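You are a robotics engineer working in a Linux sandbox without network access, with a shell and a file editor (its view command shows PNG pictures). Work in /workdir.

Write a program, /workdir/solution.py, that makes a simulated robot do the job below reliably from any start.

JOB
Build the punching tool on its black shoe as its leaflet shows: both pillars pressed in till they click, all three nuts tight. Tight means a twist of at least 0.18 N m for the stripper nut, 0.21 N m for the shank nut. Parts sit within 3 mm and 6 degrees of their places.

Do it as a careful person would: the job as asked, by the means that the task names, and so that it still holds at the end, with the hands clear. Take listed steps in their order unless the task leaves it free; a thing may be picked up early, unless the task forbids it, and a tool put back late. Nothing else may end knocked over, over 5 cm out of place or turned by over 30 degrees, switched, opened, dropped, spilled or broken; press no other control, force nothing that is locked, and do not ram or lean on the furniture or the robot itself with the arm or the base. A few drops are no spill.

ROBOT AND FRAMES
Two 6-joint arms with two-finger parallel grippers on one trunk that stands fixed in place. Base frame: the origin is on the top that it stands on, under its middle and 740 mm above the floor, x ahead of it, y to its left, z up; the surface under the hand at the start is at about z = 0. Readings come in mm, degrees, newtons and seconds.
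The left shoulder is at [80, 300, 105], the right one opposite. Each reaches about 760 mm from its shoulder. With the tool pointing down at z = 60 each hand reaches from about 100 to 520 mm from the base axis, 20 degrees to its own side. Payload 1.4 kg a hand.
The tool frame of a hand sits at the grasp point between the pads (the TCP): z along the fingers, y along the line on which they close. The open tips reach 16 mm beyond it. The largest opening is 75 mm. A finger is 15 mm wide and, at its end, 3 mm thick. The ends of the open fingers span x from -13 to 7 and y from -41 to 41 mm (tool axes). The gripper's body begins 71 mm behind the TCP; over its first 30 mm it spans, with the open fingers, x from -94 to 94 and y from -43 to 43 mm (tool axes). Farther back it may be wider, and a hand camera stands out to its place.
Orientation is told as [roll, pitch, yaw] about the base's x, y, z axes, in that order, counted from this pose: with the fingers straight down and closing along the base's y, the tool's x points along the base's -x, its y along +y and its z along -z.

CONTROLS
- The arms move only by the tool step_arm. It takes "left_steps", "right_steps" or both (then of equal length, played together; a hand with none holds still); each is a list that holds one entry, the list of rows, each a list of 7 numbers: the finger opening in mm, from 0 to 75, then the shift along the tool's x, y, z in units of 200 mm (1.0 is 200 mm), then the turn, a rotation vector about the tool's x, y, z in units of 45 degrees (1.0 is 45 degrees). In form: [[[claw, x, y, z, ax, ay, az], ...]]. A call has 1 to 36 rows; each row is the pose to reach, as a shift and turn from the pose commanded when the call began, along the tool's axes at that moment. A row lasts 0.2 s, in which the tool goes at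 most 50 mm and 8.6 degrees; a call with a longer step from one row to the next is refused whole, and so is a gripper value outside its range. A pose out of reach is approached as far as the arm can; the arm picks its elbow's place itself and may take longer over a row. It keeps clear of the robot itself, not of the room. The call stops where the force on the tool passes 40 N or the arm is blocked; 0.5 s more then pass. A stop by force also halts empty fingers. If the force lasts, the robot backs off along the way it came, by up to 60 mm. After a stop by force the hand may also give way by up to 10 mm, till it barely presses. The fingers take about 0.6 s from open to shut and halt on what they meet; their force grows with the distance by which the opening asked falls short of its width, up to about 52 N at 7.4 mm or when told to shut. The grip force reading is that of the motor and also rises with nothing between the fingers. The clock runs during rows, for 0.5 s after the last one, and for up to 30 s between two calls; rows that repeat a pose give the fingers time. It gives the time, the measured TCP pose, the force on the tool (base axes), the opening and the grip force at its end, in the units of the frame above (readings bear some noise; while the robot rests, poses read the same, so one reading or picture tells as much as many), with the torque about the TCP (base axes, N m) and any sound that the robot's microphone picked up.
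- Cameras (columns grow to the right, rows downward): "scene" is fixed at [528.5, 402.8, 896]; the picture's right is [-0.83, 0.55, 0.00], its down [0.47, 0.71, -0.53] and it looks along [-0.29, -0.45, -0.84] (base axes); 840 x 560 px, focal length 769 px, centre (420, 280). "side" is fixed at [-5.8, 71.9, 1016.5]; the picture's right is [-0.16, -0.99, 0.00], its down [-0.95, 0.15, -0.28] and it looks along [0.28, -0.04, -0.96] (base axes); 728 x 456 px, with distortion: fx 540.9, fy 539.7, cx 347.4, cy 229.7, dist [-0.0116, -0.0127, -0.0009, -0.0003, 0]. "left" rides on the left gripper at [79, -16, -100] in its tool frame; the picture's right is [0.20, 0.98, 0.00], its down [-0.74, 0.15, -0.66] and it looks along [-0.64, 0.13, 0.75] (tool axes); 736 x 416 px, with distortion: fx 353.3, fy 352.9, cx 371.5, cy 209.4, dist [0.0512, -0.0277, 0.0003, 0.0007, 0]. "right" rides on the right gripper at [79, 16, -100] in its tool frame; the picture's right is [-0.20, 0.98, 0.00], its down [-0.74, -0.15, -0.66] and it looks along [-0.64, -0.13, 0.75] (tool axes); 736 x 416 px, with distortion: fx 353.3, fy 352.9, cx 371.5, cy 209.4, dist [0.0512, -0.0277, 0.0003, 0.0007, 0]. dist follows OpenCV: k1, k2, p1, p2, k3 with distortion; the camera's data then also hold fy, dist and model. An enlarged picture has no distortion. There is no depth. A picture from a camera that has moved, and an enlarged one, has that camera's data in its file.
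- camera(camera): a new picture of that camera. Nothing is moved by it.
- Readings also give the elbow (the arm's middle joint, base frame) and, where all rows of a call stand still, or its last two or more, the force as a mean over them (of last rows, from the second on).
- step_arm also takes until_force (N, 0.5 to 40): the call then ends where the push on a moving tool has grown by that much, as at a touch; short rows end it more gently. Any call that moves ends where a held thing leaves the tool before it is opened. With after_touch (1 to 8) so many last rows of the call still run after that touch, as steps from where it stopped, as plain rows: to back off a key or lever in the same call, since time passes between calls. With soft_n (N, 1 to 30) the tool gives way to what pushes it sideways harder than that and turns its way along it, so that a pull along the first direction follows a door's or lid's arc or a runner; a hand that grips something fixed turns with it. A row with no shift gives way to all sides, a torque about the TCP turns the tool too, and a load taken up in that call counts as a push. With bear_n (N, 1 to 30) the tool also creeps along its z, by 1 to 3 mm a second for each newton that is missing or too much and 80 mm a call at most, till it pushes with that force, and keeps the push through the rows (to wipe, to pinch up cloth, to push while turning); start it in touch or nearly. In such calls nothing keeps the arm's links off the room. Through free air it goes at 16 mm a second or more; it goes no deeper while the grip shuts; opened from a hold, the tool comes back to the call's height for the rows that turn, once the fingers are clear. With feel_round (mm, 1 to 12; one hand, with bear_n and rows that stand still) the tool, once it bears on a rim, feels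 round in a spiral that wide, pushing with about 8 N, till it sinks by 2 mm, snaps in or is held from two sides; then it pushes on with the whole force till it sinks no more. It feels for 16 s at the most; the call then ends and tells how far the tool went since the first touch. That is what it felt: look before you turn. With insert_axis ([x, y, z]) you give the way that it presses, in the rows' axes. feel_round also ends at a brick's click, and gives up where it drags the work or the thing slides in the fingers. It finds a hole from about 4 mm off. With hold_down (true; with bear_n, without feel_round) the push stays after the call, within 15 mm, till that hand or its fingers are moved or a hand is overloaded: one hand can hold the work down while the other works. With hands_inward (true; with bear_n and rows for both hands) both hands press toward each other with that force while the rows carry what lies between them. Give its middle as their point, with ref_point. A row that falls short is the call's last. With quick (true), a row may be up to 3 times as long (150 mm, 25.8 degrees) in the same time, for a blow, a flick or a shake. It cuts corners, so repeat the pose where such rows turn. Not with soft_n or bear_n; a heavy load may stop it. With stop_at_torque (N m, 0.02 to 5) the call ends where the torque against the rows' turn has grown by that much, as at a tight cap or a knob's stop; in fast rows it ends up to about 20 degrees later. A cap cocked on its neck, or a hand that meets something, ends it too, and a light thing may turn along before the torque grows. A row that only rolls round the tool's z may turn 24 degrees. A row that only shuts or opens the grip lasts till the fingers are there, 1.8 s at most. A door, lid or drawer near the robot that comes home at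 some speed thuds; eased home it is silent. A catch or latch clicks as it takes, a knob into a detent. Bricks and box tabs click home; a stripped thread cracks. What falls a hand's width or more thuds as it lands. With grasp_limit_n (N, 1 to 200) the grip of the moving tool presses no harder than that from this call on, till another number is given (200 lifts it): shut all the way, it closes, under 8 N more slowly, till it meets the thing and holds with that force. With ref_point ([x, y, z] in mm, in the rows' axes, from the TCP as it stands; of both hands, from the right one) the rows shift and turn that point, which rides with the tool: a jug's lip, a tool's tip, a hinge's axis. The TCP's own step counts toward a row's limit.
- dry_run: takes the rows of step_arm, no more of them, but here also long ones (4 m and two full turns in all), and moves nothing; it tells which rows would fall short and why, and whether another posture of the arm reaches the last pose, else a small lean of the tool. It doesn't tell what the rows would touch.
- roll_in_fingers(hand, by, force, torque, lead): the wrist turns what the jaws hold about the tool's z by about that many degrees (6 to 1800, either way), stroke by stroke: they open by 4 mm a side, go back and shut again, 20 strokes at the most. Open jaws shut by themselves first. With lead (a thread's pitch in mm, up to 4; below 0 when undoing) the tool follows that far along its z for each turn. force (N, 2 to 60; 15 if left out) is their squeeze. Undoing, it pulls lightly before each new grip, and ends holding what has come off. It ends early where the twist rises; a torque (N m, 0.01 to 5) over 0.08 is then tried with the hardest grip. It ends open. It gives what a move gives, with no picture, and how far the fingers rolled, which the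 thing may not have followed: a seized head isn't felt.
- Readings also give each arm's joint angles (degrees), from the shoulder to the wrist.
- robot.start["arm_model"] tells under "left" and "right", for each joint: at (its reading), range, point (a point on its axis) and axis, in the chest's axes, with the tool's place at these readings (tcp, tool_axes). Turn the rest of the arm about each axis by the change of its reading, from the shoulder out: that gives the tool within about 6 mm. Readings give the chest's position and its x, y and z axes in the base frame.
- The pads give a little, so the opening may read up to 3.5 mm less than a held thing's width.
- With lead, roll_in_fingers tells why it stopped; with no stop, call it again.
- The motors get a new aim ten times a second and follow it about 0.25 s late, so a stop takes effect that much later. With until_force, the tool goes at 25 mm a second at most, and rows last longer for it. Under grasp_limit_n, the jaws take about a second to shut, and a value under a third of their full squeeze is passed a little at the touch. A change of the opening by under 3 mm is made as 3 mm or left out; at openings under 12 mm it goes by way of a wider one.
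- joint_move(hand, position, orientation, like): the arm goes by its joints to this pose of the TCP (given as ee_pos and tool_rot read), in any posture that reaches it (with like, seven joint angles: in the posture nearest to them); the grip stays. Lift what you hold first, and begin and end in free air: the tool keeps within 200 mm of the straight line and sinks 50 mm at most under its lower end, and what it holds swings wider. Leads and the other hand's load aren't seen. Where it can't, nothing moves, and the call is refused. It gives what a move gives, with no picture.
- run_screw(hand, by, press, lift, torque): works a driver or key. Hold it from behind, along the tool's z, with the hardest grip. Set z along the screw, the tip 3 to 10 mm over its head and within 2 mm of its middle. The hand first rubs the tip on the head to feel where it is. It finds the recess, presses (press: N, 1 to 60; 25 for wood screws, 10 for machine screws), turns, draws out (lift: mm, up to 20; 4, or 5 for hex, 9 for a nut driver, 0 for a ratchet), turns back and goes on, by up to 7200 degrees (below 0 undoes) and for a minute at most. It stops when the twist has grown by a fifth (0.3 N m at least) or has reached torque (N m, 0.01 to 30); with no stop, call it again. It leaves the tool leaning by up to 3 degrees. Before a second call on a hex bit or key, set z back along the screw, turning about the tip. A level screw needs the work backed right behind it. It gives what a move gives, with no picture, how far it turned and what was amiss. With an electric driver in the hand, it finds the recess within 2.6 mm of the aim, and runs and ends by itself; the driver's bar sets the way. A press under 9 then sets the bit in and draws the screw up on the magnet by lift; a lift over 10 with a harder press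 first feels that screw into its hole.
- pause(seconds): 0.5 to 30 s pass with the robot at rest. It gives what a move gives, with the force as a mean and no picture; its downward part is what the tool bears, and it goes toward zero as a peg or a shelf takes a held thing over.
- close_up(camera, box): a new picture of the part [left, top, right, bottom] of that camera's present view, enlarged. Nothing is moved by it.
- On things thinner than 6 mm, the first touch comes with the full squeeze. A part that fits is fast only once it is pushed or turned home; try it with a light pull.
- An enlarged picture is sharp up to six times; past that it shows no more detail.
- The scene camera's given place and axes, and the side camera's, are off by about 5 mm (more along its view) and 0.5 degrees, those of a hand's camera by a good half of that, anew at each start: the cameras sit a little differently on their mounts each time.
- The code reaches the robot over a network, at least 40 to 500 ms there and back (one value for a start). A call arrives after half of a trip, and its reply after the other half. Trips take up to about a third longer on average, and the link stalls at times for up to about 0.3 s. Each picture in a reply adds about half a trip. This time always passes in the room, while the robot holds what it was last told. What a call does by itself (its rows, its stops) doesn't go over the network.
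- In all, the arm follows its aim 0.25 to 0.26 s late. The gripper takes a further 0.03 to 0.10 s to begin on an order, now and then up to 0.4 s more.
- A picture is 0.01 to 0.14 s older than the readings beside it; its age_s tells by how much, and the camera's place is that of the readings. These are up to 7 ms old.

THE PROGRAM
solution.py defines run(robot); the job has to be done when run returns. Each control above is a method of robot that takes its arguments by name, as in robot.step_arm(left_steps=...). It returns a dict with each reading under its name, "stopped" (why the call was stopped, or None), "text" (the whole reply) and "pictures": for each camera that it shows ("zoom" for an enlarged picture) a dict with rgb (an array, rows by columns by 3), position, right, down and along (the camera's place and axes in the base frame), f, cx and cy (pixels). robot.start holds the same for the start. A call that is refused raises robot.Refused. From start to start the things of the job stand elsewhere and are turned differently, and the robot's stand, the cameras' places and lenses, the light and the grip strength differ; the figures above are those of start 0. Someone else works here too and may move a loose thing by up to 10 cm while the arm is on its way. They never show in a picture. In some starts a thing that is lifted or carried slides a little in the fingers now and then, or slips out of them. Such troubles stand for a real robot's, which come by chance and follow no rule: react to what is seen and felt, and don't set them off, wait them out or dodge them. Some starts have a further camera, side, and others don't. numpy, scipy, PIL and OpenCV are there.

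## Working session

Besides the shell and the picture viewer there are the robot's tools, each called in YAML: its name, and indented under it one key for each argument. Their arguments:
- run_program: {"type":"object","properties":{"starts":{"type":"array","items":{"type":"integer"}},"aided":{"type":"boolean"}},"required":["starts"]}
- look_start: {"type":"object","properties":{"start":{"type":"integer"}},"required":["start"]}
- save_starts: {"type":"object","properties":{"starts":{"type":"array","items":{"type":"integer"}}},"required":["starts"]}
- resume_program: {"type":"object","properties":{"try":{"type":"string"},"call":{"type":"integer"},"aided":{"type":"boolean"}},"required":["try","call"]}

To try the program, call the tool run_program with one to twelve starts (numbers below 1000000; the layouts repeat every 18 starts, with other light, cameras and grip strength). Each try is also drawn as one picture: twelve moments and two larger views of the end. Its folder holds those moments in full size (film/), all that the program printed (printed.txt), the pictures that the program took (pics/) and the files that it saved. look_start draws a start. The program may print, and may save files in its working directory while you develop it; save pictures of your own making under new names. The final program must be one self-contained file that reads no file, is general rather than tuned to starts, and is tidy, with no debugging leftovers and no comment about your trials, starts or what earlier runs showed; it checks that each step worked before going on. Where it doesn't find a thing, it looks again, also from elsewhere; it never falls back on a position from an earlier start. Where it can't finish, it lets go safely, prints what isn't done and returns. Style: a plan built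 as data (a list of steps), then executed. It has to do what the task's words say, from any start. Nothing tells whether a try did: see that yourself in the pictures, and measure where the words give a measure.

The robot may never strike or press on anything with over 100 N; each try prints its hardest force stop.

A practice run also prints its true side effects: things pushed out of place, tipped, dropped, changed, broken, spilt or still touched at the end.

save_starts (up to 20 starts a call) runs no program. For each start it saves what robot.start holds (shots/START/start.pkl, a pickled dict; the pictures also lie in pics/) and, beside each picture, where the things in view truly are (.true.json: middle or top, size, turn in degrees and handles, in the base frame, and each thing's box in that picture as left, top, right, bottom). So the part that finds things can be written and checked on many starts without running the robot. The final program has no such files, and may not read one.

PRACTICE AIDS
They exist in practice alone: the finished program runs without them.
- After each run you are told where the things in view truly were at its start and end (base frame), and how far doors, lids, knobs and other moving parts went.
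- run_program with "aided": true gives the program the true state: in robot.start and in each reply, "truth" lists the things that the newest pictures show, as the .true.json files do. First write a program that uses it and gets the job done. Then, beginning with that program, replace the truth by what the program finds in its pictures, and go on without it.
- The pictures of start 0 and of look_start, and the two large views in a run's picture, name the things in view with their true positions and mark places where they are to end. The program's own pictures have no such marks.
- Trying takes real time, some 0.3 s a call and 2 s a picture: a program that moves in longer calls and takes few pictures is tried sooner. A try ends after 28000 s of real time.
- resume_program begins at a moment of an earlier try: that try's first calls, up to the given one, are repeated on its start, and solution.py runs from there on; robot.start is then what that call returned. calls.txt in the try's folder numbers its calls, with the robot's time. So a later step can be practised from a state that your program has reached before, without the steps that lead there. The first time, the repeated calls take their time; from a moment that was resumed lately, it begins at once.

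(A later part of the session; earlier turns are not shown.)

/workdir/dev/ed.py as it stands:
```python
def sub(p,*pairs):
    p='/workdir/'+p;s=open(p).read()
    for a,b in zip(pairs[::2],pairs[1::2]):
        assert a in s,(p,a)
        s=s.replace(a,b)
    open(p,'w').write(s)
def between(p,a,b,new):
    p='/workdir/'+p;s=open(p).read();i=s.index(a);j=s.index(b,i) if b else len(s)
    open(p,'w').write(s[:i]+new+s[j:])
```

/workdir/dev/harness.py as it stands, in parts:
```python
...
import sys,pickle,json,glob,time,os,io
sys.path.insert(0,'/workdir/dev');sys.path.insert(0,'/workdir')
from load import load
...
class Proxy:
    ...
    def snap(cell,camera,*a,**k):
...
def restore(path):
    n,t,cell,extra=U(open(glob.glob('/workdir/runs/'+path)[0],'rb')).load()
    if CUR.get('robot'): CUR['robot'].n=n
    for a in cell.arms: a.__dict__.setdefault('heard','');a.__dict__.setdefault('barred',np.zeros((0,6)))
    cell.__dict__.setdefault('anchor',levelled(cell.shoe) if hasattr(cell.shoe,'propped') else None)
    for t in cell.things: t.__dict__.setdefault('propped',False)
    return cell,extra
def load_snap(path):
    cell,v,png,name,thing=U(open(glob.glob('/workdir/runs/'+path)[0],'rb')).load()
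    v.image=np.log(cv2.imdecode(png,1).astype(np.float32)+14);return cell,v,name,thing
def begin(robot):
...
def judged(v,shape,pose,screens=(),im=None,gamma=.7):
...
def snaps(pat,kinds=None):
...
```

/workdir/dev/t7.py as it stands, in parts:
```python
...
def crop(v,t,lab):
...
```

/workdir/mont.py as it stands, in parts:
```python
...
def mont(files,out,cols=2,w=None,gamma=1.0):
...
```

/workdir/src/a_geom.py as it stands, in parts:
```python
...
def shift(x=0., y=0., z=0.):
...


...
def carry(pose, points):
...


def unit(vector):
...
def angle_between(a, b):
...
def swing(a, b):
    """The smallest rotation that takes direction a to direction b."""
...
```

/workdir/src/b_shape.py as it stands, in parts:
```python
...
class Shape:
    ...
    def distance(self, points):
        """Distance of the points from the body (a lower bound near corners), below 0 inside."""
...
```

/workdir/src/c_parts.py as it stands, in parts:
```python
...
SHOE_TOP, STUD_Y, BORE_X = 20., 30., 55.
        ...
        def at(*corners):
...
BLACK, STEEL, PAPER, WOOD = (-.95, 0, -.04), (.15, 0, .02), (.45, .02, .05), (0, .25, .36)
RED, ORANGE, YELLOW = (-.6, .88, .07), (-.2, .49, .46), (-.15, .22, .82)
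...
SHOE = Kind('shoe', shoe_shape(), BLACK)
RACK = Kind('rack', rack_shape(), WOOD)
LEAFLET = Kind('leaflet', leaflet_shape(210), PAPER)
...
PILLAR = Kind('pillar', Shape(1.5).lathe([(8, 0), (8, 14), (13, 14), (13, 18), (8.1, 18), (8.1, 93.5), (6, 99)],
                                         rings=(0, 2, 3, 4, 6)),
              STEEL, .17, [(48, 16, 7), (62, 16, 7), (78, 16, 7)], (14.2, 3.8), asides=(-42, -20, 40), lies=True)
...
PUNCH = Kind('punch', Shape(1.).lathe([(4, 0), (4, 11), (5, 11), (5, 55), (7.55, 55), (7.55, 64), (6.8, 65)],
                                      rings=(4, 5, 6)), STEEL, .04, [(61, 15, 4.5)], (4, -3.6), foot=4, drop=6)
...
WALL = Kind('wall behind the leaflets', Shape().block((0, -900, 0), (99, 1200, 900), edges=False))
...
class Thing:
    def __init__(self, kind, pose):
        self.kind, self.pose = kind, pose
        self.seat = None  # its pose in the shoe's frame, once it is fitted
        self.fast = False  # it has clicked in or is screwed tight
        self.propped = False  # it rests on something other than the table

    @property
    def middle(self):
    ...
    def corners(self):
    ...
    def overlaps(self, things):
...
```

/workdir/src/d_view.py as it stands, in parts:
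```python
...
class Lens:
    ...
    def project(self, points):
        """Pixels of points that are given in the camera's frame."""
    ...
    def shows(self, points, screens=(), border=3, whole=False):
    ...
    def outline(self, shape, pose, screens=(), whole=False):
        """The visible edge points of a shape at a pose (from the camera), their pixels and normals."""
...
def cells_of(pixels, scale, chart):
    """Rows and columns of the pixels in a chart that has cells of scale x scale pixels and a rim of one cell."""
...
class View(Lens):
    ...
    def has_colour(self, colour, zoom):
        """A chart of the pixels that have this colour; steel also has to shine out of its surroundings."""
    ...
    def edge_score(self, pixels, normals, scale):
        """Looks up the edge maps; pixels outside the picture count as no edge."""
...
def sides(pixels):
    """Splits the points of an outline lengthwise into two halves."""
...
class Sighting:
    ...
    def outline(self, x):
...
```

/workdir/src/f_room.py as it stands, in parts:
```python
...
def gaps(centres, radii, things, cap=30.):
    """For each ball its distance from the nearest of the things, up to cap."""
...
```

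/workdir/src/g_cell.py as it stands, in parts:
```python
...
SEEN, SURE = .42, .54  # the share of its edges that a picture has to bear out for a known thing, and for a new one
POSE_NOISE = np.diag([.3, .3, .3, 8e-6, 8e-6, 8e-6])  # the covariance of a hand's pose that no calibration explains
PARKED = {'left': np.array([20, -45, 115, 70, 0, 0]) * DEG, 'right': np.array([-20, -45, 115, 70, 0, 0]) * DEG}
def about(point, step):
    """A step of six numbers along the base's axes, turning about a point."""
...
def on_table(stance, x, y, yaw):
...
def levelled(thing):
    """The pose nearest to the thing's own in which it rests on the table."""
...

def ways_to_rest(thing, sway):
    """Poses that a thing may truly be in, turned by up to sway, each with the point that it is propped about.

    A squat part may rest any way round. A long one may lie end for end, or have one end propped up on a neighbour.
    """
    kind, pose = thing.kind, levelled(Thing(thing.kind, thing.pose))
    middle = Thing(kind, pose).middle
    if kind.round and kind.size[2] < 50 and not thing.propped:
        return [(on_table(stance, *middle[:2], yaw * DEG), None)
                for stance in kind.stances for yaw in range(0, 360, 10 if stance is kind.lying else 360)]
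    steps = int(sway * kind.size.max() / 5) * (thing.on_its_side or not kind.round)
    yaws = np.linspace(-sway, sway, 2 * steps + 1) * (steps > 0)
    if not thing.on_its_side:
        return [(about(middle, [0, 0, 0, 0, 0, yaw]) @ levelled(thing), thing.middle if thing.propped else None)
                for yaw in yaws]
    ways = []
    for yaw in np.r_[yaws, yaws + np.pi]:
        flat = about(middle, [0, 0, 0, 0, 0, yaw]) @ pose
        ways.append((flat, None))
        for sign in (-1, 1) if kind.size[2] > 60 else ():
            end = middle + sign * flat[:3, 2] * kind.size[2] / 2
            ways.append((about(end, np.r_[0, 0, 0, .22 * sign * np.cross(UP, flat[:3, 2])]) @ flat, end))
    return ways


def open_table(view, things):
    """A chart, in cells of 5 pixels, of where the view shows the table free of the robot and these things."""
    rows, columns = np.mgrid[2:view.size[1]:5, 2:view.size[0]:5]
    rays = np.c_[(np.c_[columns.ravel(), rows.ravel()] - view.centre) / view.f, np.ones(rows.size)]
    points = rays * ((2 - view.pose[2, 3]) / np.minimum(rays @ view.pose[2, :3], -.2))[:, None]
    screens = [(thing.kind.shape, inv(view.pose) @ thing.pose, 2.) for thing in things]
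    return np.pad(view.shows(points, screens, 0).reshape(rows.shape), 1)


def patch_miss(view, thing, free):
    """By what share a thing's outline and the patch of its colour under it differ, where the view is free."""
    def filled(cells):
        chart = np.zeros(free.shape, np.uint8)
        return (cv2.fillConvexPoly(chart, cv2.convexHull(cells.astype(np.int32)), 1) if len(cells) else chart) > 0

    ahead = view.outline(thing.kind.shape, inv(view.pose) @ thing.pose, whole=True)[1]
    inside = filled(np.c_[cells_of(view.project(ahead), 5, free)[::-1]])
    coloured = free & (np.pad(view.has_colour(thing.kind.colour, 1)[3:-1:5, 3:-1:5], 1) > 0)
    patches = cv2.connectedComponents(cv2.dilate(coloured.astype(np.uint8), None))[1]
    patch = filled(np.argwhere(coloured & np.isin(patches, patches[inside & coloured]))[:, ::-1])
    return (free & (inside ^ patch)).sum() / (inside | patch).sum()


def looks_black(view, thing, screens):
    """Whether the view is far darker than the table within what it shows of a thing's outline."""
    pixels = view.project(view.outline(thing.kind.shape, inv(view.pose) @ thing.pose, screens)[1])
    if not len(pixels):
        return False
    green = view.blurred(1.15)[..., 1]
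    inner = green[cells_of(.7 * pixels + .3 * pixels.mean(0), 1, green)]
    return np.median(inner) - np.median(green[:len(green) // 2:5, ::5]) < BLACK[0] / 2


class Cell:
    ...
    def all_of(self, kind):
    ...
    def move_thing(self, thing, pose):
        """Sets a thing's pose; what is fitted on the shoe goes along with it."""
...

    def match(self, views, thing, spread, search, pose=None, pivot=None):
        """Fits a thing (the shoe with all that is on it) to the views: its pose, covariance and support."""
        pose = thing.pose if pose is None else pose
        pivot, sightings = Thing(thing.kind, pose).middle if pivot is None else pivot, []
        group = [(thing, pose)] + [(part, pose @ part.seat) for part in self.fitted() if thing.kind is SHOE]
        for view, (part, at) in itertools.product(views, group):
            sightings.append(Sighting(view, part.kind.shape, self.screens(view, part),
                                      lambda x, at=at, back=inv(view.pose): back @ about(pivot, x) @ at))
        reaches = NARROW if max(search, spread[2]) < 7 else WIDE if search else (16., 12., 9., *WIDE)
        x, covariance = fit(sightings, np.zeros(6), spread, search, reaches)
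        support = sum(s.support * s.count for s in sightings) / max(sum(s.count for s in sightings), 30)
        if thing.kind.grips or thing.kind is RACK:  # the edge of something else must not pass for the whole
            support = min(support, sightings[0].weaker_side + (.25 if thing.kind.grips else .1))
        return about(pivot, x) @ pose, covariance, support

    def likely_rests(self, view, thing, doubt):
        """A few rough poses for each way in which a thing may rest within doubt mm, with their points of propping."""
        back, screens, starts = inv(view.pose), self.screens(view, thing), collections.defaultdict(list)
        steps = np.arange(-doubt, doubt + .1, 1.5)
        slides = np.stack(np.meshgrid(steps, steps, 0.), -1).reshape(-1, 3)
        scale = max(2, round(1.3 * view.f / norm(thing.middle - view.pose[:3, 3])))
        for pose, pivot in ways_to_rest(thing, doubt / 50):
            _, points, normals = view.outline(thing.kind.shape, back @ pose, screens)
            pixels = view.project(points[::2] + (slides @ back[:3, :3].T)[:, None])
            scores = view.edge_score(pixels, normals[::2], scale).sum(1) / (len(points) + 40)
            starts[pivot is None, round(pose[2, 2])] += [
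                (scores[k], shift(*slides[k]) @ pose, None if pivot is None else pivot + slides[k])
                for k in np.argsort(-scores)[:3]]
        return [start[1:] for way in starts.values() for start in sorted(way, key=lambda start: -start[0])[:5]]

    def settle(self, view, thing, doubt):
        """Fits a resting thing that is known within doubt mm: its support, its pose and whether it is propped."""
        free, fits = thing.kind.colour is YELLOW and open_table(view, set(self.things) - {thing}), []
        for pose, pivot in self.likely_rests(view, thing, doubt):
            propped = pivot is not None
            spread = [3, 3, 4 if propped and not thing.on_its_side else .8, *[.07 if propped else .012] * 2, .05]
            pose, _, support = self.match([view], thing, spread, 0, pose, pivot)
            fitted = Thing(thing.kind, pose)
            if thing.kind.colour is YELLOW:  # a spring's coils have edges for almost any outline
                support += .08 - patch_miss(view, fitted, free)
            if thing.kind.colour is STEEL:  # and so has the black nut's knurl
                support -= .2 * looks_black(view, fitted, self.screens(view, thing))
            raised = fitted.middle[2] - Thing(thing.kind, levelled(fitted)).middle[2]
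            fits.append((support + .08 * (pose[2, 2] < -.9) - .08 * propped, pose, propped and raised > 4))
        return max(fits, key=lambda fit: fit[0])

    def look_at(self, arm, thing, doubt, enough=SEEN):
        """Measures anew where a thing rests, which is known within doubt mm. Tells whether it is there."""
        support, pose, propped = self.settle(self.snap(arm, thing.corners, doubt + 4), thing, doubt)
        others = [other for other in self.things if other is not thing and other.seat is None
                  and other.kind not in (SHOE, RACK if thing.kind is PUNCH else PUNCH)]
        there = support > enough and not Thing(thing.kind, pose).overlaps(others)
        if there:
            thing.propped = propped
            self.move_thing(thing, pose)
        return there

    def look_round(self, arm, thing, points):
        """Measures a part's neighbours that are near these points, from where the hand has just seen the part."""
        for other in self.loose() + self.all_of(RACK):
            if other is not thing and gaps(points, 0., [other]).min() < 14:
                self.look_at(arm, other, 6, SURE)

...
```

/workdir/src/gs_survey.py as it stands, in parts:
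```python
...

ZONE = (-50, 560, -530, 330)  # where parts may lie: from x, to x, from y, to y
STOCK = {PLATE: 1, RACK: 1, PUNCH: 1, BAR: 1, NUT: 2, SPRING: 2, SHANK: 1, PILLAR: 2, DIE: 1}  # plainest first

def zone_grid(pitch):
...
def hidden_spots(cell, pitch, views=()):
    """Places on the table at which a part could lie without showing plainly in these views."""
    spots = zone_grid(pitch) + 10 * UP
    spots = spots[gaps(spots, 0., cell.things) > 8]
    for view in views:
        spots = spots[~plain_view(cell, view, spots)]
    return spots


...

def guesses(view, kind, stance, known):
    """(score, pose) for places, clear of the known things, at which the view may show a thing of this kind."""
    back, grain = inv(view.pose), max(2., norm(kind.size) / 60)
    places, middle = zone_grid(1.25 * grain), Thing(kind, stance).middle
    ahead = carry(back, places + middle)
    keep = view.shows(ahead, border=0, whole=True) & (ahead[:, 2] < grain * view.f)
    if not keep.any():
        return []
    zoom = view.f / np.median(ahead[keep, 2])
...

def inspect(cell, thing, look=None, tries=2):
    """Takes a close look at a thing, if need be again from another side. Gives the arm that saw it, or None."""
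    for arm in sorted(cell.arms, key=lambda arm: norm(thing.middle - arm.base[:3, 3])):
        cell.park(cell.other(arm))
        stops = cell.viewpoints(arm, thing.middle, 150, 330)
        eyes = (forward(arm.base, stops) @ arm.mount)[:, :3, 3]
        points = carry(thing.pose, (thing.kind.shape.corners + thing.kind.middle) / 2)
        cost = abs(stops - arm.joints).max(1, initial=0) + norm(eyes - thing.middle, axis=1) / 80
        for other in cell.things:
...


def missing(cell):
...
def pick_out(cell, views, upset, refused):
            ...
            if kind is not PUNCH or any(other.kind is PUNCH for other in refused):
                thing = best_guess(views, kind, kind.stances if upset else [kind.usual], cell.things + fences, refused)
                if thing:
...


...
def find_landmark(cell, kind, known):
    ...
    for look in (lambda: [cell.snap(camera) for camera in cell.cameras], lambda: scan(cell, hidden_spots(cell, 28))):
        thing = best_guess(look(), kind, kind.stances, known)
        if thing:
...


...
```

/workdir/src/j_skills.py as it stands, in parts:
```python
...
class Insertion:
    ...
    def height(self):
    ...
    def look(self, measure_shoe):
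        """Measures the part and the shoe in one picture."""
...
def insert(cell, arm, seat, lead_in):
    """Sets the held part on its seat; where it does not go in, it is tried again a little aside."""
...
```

View /workdir/pics/m.png

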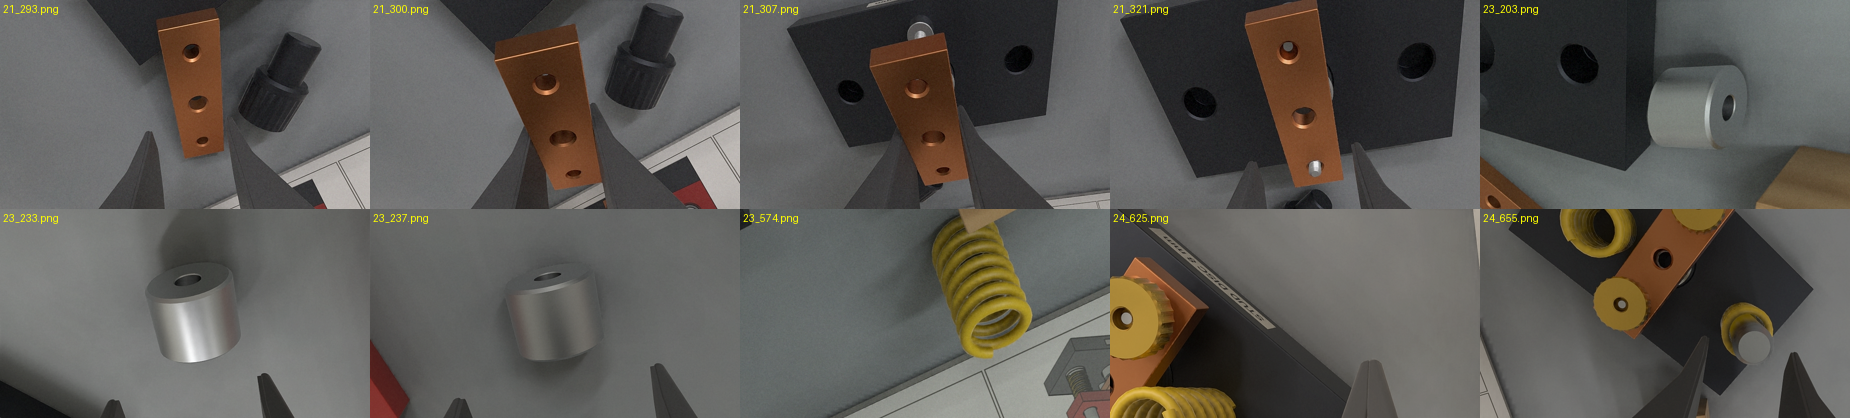

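```bash
cd /workdir && cp -r src keep/src056 && cat > /tmp/e.py <<'EOF'
import sys,glob,re;sys.path.insert(0,'/workdir/dev')
from ed import *
between('src/g_cell.py','def ways_to_rest(','def patch_miss(','''def ways_to_rest(thing, sway):
    """Poses on the table that a thing may truly be in: turned by up to sway or end for end; if squat, any way round."""
    kind, pose = thing.kind, levelled(Thing(thing.kind, thing.pose))
    middle = Thing(kind, pose).middle
    if kind.round and kind.size[2] < 50:
        return [on_table(stance, *middle[:2], yaw * DEG)
                for stance in kind.stances for yaw in range(0, 360, 10 if stance is kind.lying else 360)]
    steps = int(sway * kind.size.max() / 5) * (thing.on_its_side or not kind.round)
    yaws = np.linspace(-sway, sway, 2 * steps + 1) * (steps > 0)
    return [about(middle, [0, 0, 0, 0, 0, yaw + flip]) @ pose
            for yaw in yaws for flip in (0, np.pi)[:1 + (kind.round and thing.on_its_side)]]


@functools.cache
def skin(kind):
    """Points all over a part's surface, in its own frame."""
    marks = np.linspace(kind.middle - kind.size / 2, kind.middle + kind.size / 2, 11)
    points = np.stack(np.meshgrid(*marks.T), -1).reshape(-1, 3)[::2]
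    return points[abs(kind.shape.distance(points)) < 1]


class Relief:
    """The heights of the low things on the table, on which a part may come to rest."""

    def __init__(self, things):
        self.chart = np.zeros((ZONE[3] // 2 - ZONE[2] // 2, ZONE[1] // 2 - ZONE[0] // 2), np.float32)
        for thing in things:
            low, high = thing.corners.min(0), thing.corners.max(0)
            if high[2] < 135:
                points = np.mgrid[low[0]:high[0]:2, low[1]:high[1]:2, high[2]:low[2]:-1].reshape(3, -1).T
                points = points[gaps(points, 0., [thing]) < .5]
                np.maximum.at(self.chart, self.cells(points), points[:, 2])

    def cells(self, points):
        return cells_of(points[..., :2] - ZONE[::2], 2, self.chart)

    def rough_lift(self, kind, places):
        """About how far a part is lifted that has its middle at these places and rests on something; else 0."""
        near = cv2.dilate(self.chart, np.ones((int(kind.size.max() / 2),) * 2)).clip(0, SHOE_TOP / 2)
        return np.maximum(self.chart, near)[self.cells(places)]

    def drape(self, kind, pose, slides):
        """Moves a part from a pose on the table by each of the slides, and lays it on whatever is there.

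        Yields each pose in which it then leans, with its slides, which now also go upward.
        """
        middle, lies = Thing(kind, pose).middle, abs(pose[2, 2]) < .9
        points = carry(pose, skin(kind))
        points = points[points[:, 2] < middle[2]]
        needs = self.chart[self.cells(points + slides[:, None])] - points[:, 2].astype(np.float32)
        slides, needs = slides[needs.max(1) > 3], needs[needs.max(1) > 3]
        along = unit(pose[:3, 2 * lies] * [1, 1, 0])
        ranges = [[way * step * k for k in range(-int(.65 / step), int(.65 / step) + 1)]
                  for way in (along, np.cross(UP, along))[:2 - lies] for step in [8 / np.ptp(points @ way)]]
        slopes = np.array([sum(pair) for pair in itertools.product(*ranges)])
        lifts = (needs[:, None] - (slopes @ (points - middle).T).astype(np.float32)).max(2)
        best = np.argmin(lifts + norm(slopes, axis=1), 1)
        for k in np.unique(best):
            yield (shift(*middle) @ swing(UP, UP - slopes[k]) @ shift(*-middle) @ pose,
                   slides[best == k] + lifts[best == k, k, None] * UP)


def open_table(view, things, height=2.):
    """A chart, in cells of 5 pixels, of where the view is free of the robot and these things down to this height."""
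    rows, columns = np.mgrid[2:view.size[1]:5, 2:view.size[0]:5]
    rays = np.c_[(np.c_[columns.ravel(), rows.ravel()] - view.centre) / view.f, np.ones(rows.size)]
    points = rays * ((height - view.pose[2, 3]) / np.minimum(rays @ view.pose[2, :3], -.2))[:, None]
    screens = [(thing.kind.shape, inv(view.pose) @ thing.pose, 2.) for thing in things]
    return np.pad(view.shows(points, screens, 0).reshape(rows.shape), 1)


''')
between('src/g_cell.py','    def likely_rests(','    def look_round(','''    def likely_rests(self, view, thing, doubt):
        """A few rough poses for each way in which a thing may rest within doubt mm, each with whether it is propped."""
        kind, back, screens = thing.kind, inv(view.pose), self.screens(view, thing)
        steps = np.arange(-doubt, doubt + .1, 1.5)
        level = np.stack(np.meshgrid(steps, steps, 0.), -1).reshape(-1, 3)
        scale = max(2, round(1.3 * view.f / norm(thing.middle - view.pose[:3, 3])))
        relief = Relief(other for other in self.things if kind.grips and other is not thing
                        and gaps(thing.middle[None], doubt + kind.size.max() / 2, [other])[0] < 0)
        ways, starts = [], collections.defaultdict(list)
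        for flat in ways_to_rest(thing, doubt / 50):
            ways.append((flat, level))
            if kind.size[2] < 50 or thing.on_its_side:
                ways += relief.drape(kind, flat, level)
            for lean in (-.22, .22) if kind is PILLAR and thing.on_its_side else ():  # on a part not yet found
                ways.append((about(Thing(kind, flat).middle, np.r_[0, 0, 0, lean * np.cross(UP, flat[:3, 2])]) @ flat,
                             level + abs(lean) * kind.middle))
        for pose, slides in ways:
            centre = slides[np.argsort(slides[:, 2], kind='stable')[len(slides) // 2]]
            _, points, normals = view.outline(kind.shape, back @ shift(*centre) @ pose, screens)
            pixels = view.project(points[::2] + ((slides - centre) @ back[:3, :3].T)[:, None])
            scores = view.edge_score(pixels, normals[::2], scale).sum(1) / (len(points) + 40)
            starts[centre[2] > 0, round(pose[2, 2])] += [(scores[k], shift(*slides[k]) @ pose, centre[2] > 0)
                                                         for k in np.argsort(-scores)[:3]]
        return [start[1:] for way in starts.values() for start in sorted(way, key=lambda start: -start[0])[:5]]

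    def refine(self, view, thing, pose, propped, search=0.):
        """Fits a resting thing from a rough pose: its support, its pose and whether it is propped."""
        spread = [3, 3, 2.5, .07, .07, .05] if propped else [3, 3, .8, .012, .012, .05]
        pose, _, support = self.match([view], thing, spread, search, pose)
        fitted, screens = Thing(thing.kind, pose), self.screens(view, thing)
        shown, whole = (view.outline(thing.kind.shape, inv(view.pose) @ pose, screens, whole)[1] for whole in (0, 1))
        support *= min(1, len(shown) / len(whole) / .4)
        flat = Thing(thing.kind, levelled(fitted))
        raised = fitted.middle[2] - flat.middle[2]
        if thing.kind.colour is YELLOW and support > SEEN - .08:  # a spring's coils have edges for almost any outline
            free = open_table(view, set(self.things) - {thing}, fitted.middle[2] if propped else 2.)
            support += .08 - patch_miss(view, fitted, free)
        if thing.kind.colour is STEEL and support > SEEN:  # and so has the black nut's knurl
            support -= .2 * looks_black(view, view.project(shown))
        return (support + .08 * (pose[2, 2] < -.9), pose,
                propped and (raised > 4 or angle_between(pose[:3, 2], flat.pose[:3, 2]) > .12))

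    def settle(self, view, thing, doubt):
        """The best fit of a thing that is known within doubt mm; its known pose and the bare table are favoured."""
        fits = [(self.refine(view, thing, *rest), -.08 * rest[1]) for rest in self.likely_rests(view, thing, doubt)]
        fits += [(self.refine(view, thing, levelled(thing), thing.propped, search), thing.trust - .08 * thing.propped)
                 for search in (0, 6)]
        return max(fits, key=lambda pair: pair[0][0] + pair[1])[0]

    def look_at(self, arm, thing, doubt, enough=SEEN):
        """Measures anew where a thing rests, which is known within doubt mm. Tells whether it is there."""
        support, pose, propped = self.settle(self.snap(arm, thing.corners, doubt + 4), thing, doubt)
        others = [other for other in self.things if other is not thing and other.seat is None
                  and other.kind not in (SHOE, RACK if thing.kind is PUNCH else PUNCH)]
        fitted = Thing(thing.kind, pose)
        if norm(fitted.middle - thing.middle) > 8 or angle_between(pose[:3, 2], thing.pose[:3, 2]) > .15:
            enough = SURE
        there = support > enough + .06 * (propped and not thing.trust) and not fitted.overlaps(others)
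        if there:
            thing.propped, thing.trust = propped, np.clip((support - SEEN) / 3, .01, .1)
            self.move_thing(thing, pose)
        return there

''')
between('src/g_cell.py','def looks_black(','    green = view.blurred','''def looks_black(view, pixels):
    """Whether the view is far darker than the table within this outline."""
''')
sub('src/g_cell.py','''    def match(self, views, thing, spread, search, pose=None, pivot=None):''','''    def match(self, views, thing, spread, search, pose=None):''',
 '''Thing(thing.kind, pose).middle if pivot is None else pivot, []''','''Thing(thing.kind, pose).middle, []''',
 '''POSE_NOISE =''','''ZONE = (-50, 560, -530, 330)  # where parts may lie: from x, to x, from y, to y
POSE_NOISE =''')
sub('src/c_parts.py','''other than the table
''','''other than the table
        self.trust = 0.  # by how much another pose has to fit better to replace the measured one
''')
sub('src/gs_survey.py','''ZONE = (-50, 560, -530, 330)  # where parts may lie: from x, to x, from y, to y
''','')
between('src/gs_survey.py','def guesses(','def inspect(','''def laid_out(kind, stance, places, grain, relief):
    """Poses of a thing at all headings on these places, or on the relief there, each with the slides that it takes."""
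    sweep = (-.3, .3) if kind is LEAFLET else (0, 2 * np.pi if stance is kind.lying else 1e-3 if kind.round else np.pi)
    tiles = places // (60 * grain)
    for tile, yaw in itertools.product(np.unique(tiles, axis=0), np.arange(*sweep, 4 * grain / kind.size.max())):
        group = places[(tiles == tile).all(1)]
        way = on_table(stance, *group.mean(0)[:2], yaw), group - group.mean(0)
        yield from relief.drape(kind, *way) if relief else [way]


def guesses(view, kind, stance, known, relief):
    """(score, pose) for places, beside the known things or else on their relief, where the view may show this kind."""
    back, grain = inv(view.pose), max(2., norm(kind.size) / 60)
    places = zone_grid(1.25 * grain)
    lifts = relief.rough_lift(kind, places) if relief else places[:, 2]
    ahead = carry(back, places + Thing(kind, stance).middle + lifts[:, None] * UP)
    keep = view.shows(ahead, border=0, whole=True) & (ahead[:, 2] < grain * view.f) & ((lifts > 0) == bool(relief))
    if not keep.any():
        return
    zoom = view.f / np.median(ahead[keep, 2])
    scale, coloured = max(1, round(grain * zoom)), view.has_colour(kind.colour, zoom)
    share = cv2.blur(coloured, (1 + int(kind.size.min() * zoom),) * 2)
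    keep &= share[cells_of(view.project(ahead), 1, share)] > .25
    if not keep.any():
        return
    floors = np.arange(2, 100 if relief else 3, 23)
    charts = np.array([open_table(view, known, floor) for floor in floors])

    def free(pixels, lifts):
        return charts[np.searchsorted(floors[:-1], lifts), *cells_of(pixels, 5, charts[0])]

    for pose, slides in laid_out(kind, stance, places[keep & free(view.project(ahead), lifts)], grain, relief):
        _, points, normals = view.outline(kind.shape, back @ pose, whole=True)
        if len(points) < 8:
            continue
        thin = 1 + len(points) // 70
        pixels = view.project(points[::thin] + (slides @ back[:3, :3].T)[:, None])
        shown = free(pixels, slides[:, 2:])
        inner = coloured[cells_of(.6 * pixels + .4 * pixels.mean(1, keepdims=True), 1, coloured)]
        edges, weight = view.edge_score(pixels, normals[::thin], scale) * shown, .25 + .75 * shown
        tint = (inner * shown).sum(1) / weight.sum(1)
        if kind.grips:
            one, other = (edges[:, side].sum(1).clip(0) / weight[:, side].sum(1) for side in sides(pixels[0]))
            score = np.sqrt(one * other * tint)
        else:
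            score = tint * edges.sum(1) / weight.sum(1)
        yield score.max(), shift(*slides[score.argmax()]) @ pose


def best_guess(views, kind, known, upset=False, refused=()):
    """The thing of this kind that the views most likely show, apart from the known and the refused ones.

    An upset one may rest in any stance, and on other things.
    """
    ways = itertools.product(kind.stances, (None, Relief(known))) if upset and kind.grips else [(kind.usual, None)]
    found = [(*guess, bool(relief)) for stance, relief in ways for view in views
             for guess in guesses(view, kind, stance, known, relief)]
    for score, pose, propped in sorted(found, key=lambda guess: -guess[0]):
        thing = Thing(kind, pose)
        if score > (.28 if kind is SHOE else .15) and not thing.overlaps(known) and not any(
                other.kind is kind and norm(other.middle - thing.middle) < 12 for other in refused):
            thing.propped = propped
            return thing


''')
sub('src/gs_survey.py','''best_guess(views, kind, kind.stances if upset else [kind.usual], cell.things + fences, refused)''','''best_guess(views, kind, cell.things + fences, upset, refused)''',
'''best_guess(look(), kind, kind.stances, known)''','''best_guess(look(), kind, known)''',
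'''    """Places on the table at which a part could lie without showing plainly in these views."""
    spots = zone_grid(pitch) + 10 * UP
''','''    """Places on the table and the shoe at which a part could lie without showing plainly in these views."""
    spots = zone_grid(pitch) + 10 * UP
    spots[gaps(spots, 0., cell.all_of(SHOE)) < 0, 2] += SHOE_TOP + 3
''')
EOF
dev/py /tmp/e.py; sed -i "s/for t in cell.things: t.__dict__.setdefault('propped',False)/for t in cell.things: t.__dict__.setdefault('propped',False);t.__dict__.setdefault('trust',.1)/; s/^    v.image=np.log(cv2.imdecode(png,1)/    for t in cell.things: t.__dict__.setdefault('trust',0.)\n&/" dev/harness.py
cat > dev/reguess.py <<'EOF'
# reguess.py run from to ... : first guesses for the missing part from the scan views
from harness import *
ims=[];A=sys.argv[1:]
for run,a,b in zip(A[::3],A[1::3],A[2::3]):
    S=[s for s in snaps(run+'/snaps/*_scan.pkl') if int(a)<=int(s[0].split('/')[-1][:4])<=int(b)];cell=S[-1][1];views=[s[2] for s in S];ref=[];t0=time.time();kind=missing(cell)[0]
    for k in range(2):
        t=best_guess(views,kind,cell.things+[Thing(WALL,cell.fences[WALL])],True,ref)
        if t: ref.append(t)
    print(run,kind.name,len(views),[(np.rint(t.middle).tolist(),round(t.pose[2,2],2),t.propped) for t in ref],'%.0fs'%((time.time()-t0)/2))
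    if ref:
        t=ref[0];v=max(views,key=lambda v:len(v.outline(kind.shape,inv(v.pose)@t.pose,cell.screens(v,t))[0]));c=np.rint(v.project(carry(inv(v.pose),t.middle[None]))[0]).astype(int)
        ims.append(np.array(Image.fromarray(judged(v,kind.shape,t.pose)).crop((*(c-[100,75]),*(c+[100,75])))))
mont(ims,'/workdir/pics/m.png',5,360)
EOF
dev/py /workdir/dev/reguess.py 056_start121 335 362 056_start123 476 505 056_start124 604 621 056_start128 158 185 056_start133 205 232 056_start121 272 290 056_start120 706 735 2>&1 | sed 's/np.float64//g'
```

```text
056_start121 stripper nut 7 [([325.0, -250.0, 28.0], (1.0), True), ([235.0, 70.0, 48.0], (1.0), True)] 6s
056_start123 stripper nut 5 [([335.0, -92.0, 27.0], (1.0), True), ([445.0, 75.0, 48.0], (-1.0), True)] 5s
056_start124 spring 3 [([372.0, -38.0, 38.0], (1.0), True), ([380.0, -30.0, 44.0], (0.41), True)] 3s
056_start128 die 3 [([248.0, 70.0, 31.0], (1.0), True), ([322.0, -145.0, 27.0], (0.34), True)] 4s
056_start133 stripper bar 6 [([228.0, 12.0, 26.0], (1.0), True), ([222.0, -12.0, 22.0], (0.94), True)] 7s
056_start121 stripper bar 2 [([418.0, -265.0, 17.0], (0.96), True), ([422.0, -260.0, 5.0], (1.0), False)] 2s
056_start120 punch plate 4 [([363.0, -101.0, 13.0], (1.0), False), ([396.0, -58.0, 13.0], (1.0), False)] 6s
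```

View /workdir/pics/m.png

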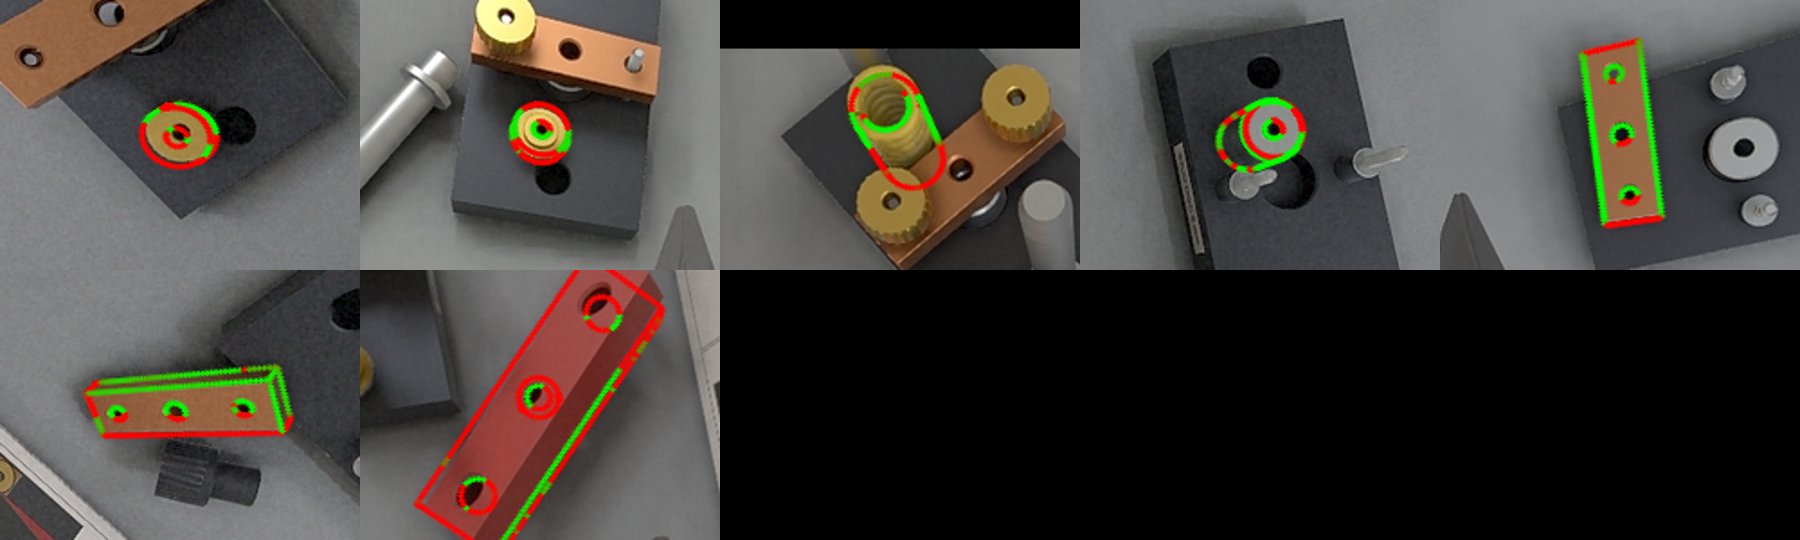

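```bash
cd /workdir; wc -l src/*.py; ls keep dev runs | head -120
```

```text
   154 src/a_geom.py
   111 src/b_shape.py
   142 src/c_parts.py
   222 src/d_view.py
   235 src/e_arm.py
    97 src/f_room.py
   425 src/g_cell.py
   274 src/gs_survey.py
    76 src/h_grasp.py
    87 src/i_route.py
   337 src/j_skills.py
   132 src/k_plan.py
  2292 total
dev:
__pycache__
armerr.py
at.sh
build.py
cal1.py
cal2.py
data.py
dbg.py
dims.py
dims2.py
dims3.py
ed.py
fing.py
frc.py
harness.py
jv.py
kin.py
last.sh
lay.py
lay2.py
lay3.py
lay4.py
lg.sh
load.py
looks.sh
near.py
o1.txt
o2.txt
obs.pkl
plans.sh
plot.py
py
raw.py
refit.py
reguess.py
rep.py
span.sh
stub.py
stub_drop.py
t1.py
t10.py
t11.py
t12.py
t13.py
t14.py
t15.py
t16.py
t17.py
t18.py
t19.py
t2.py
t20.py
t21.py
t22.py
t23.py
t24.py
t25.py
t26.py
t27.py
t28.py
t29.py
t3.py
t30.py
t31.py
t32.py
t33.py
t4.py
t5.py
t6.py
t7.py
t8.py
t9.py
x0.py
xp.py

keep:
src055
src056
v055.py

runs:
002_start0
003_start4
004_start0
005_start0
006_start0
006_start13
006_start7
007_start0
008_start0
009_start0
010_start0
011_start0
012_start0
013_start0
014_start0
015_start0
016_start0
017_start0
018_start0
019_start0
020_start0
021_start0
022_start0
023_start0
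024_start19
024_start21
024_start27
024_start32
025_start18
025_start19
025_start22
025_start27
025_start32
025_start34
026_start19
026_start27
026_start32
026_start34
```

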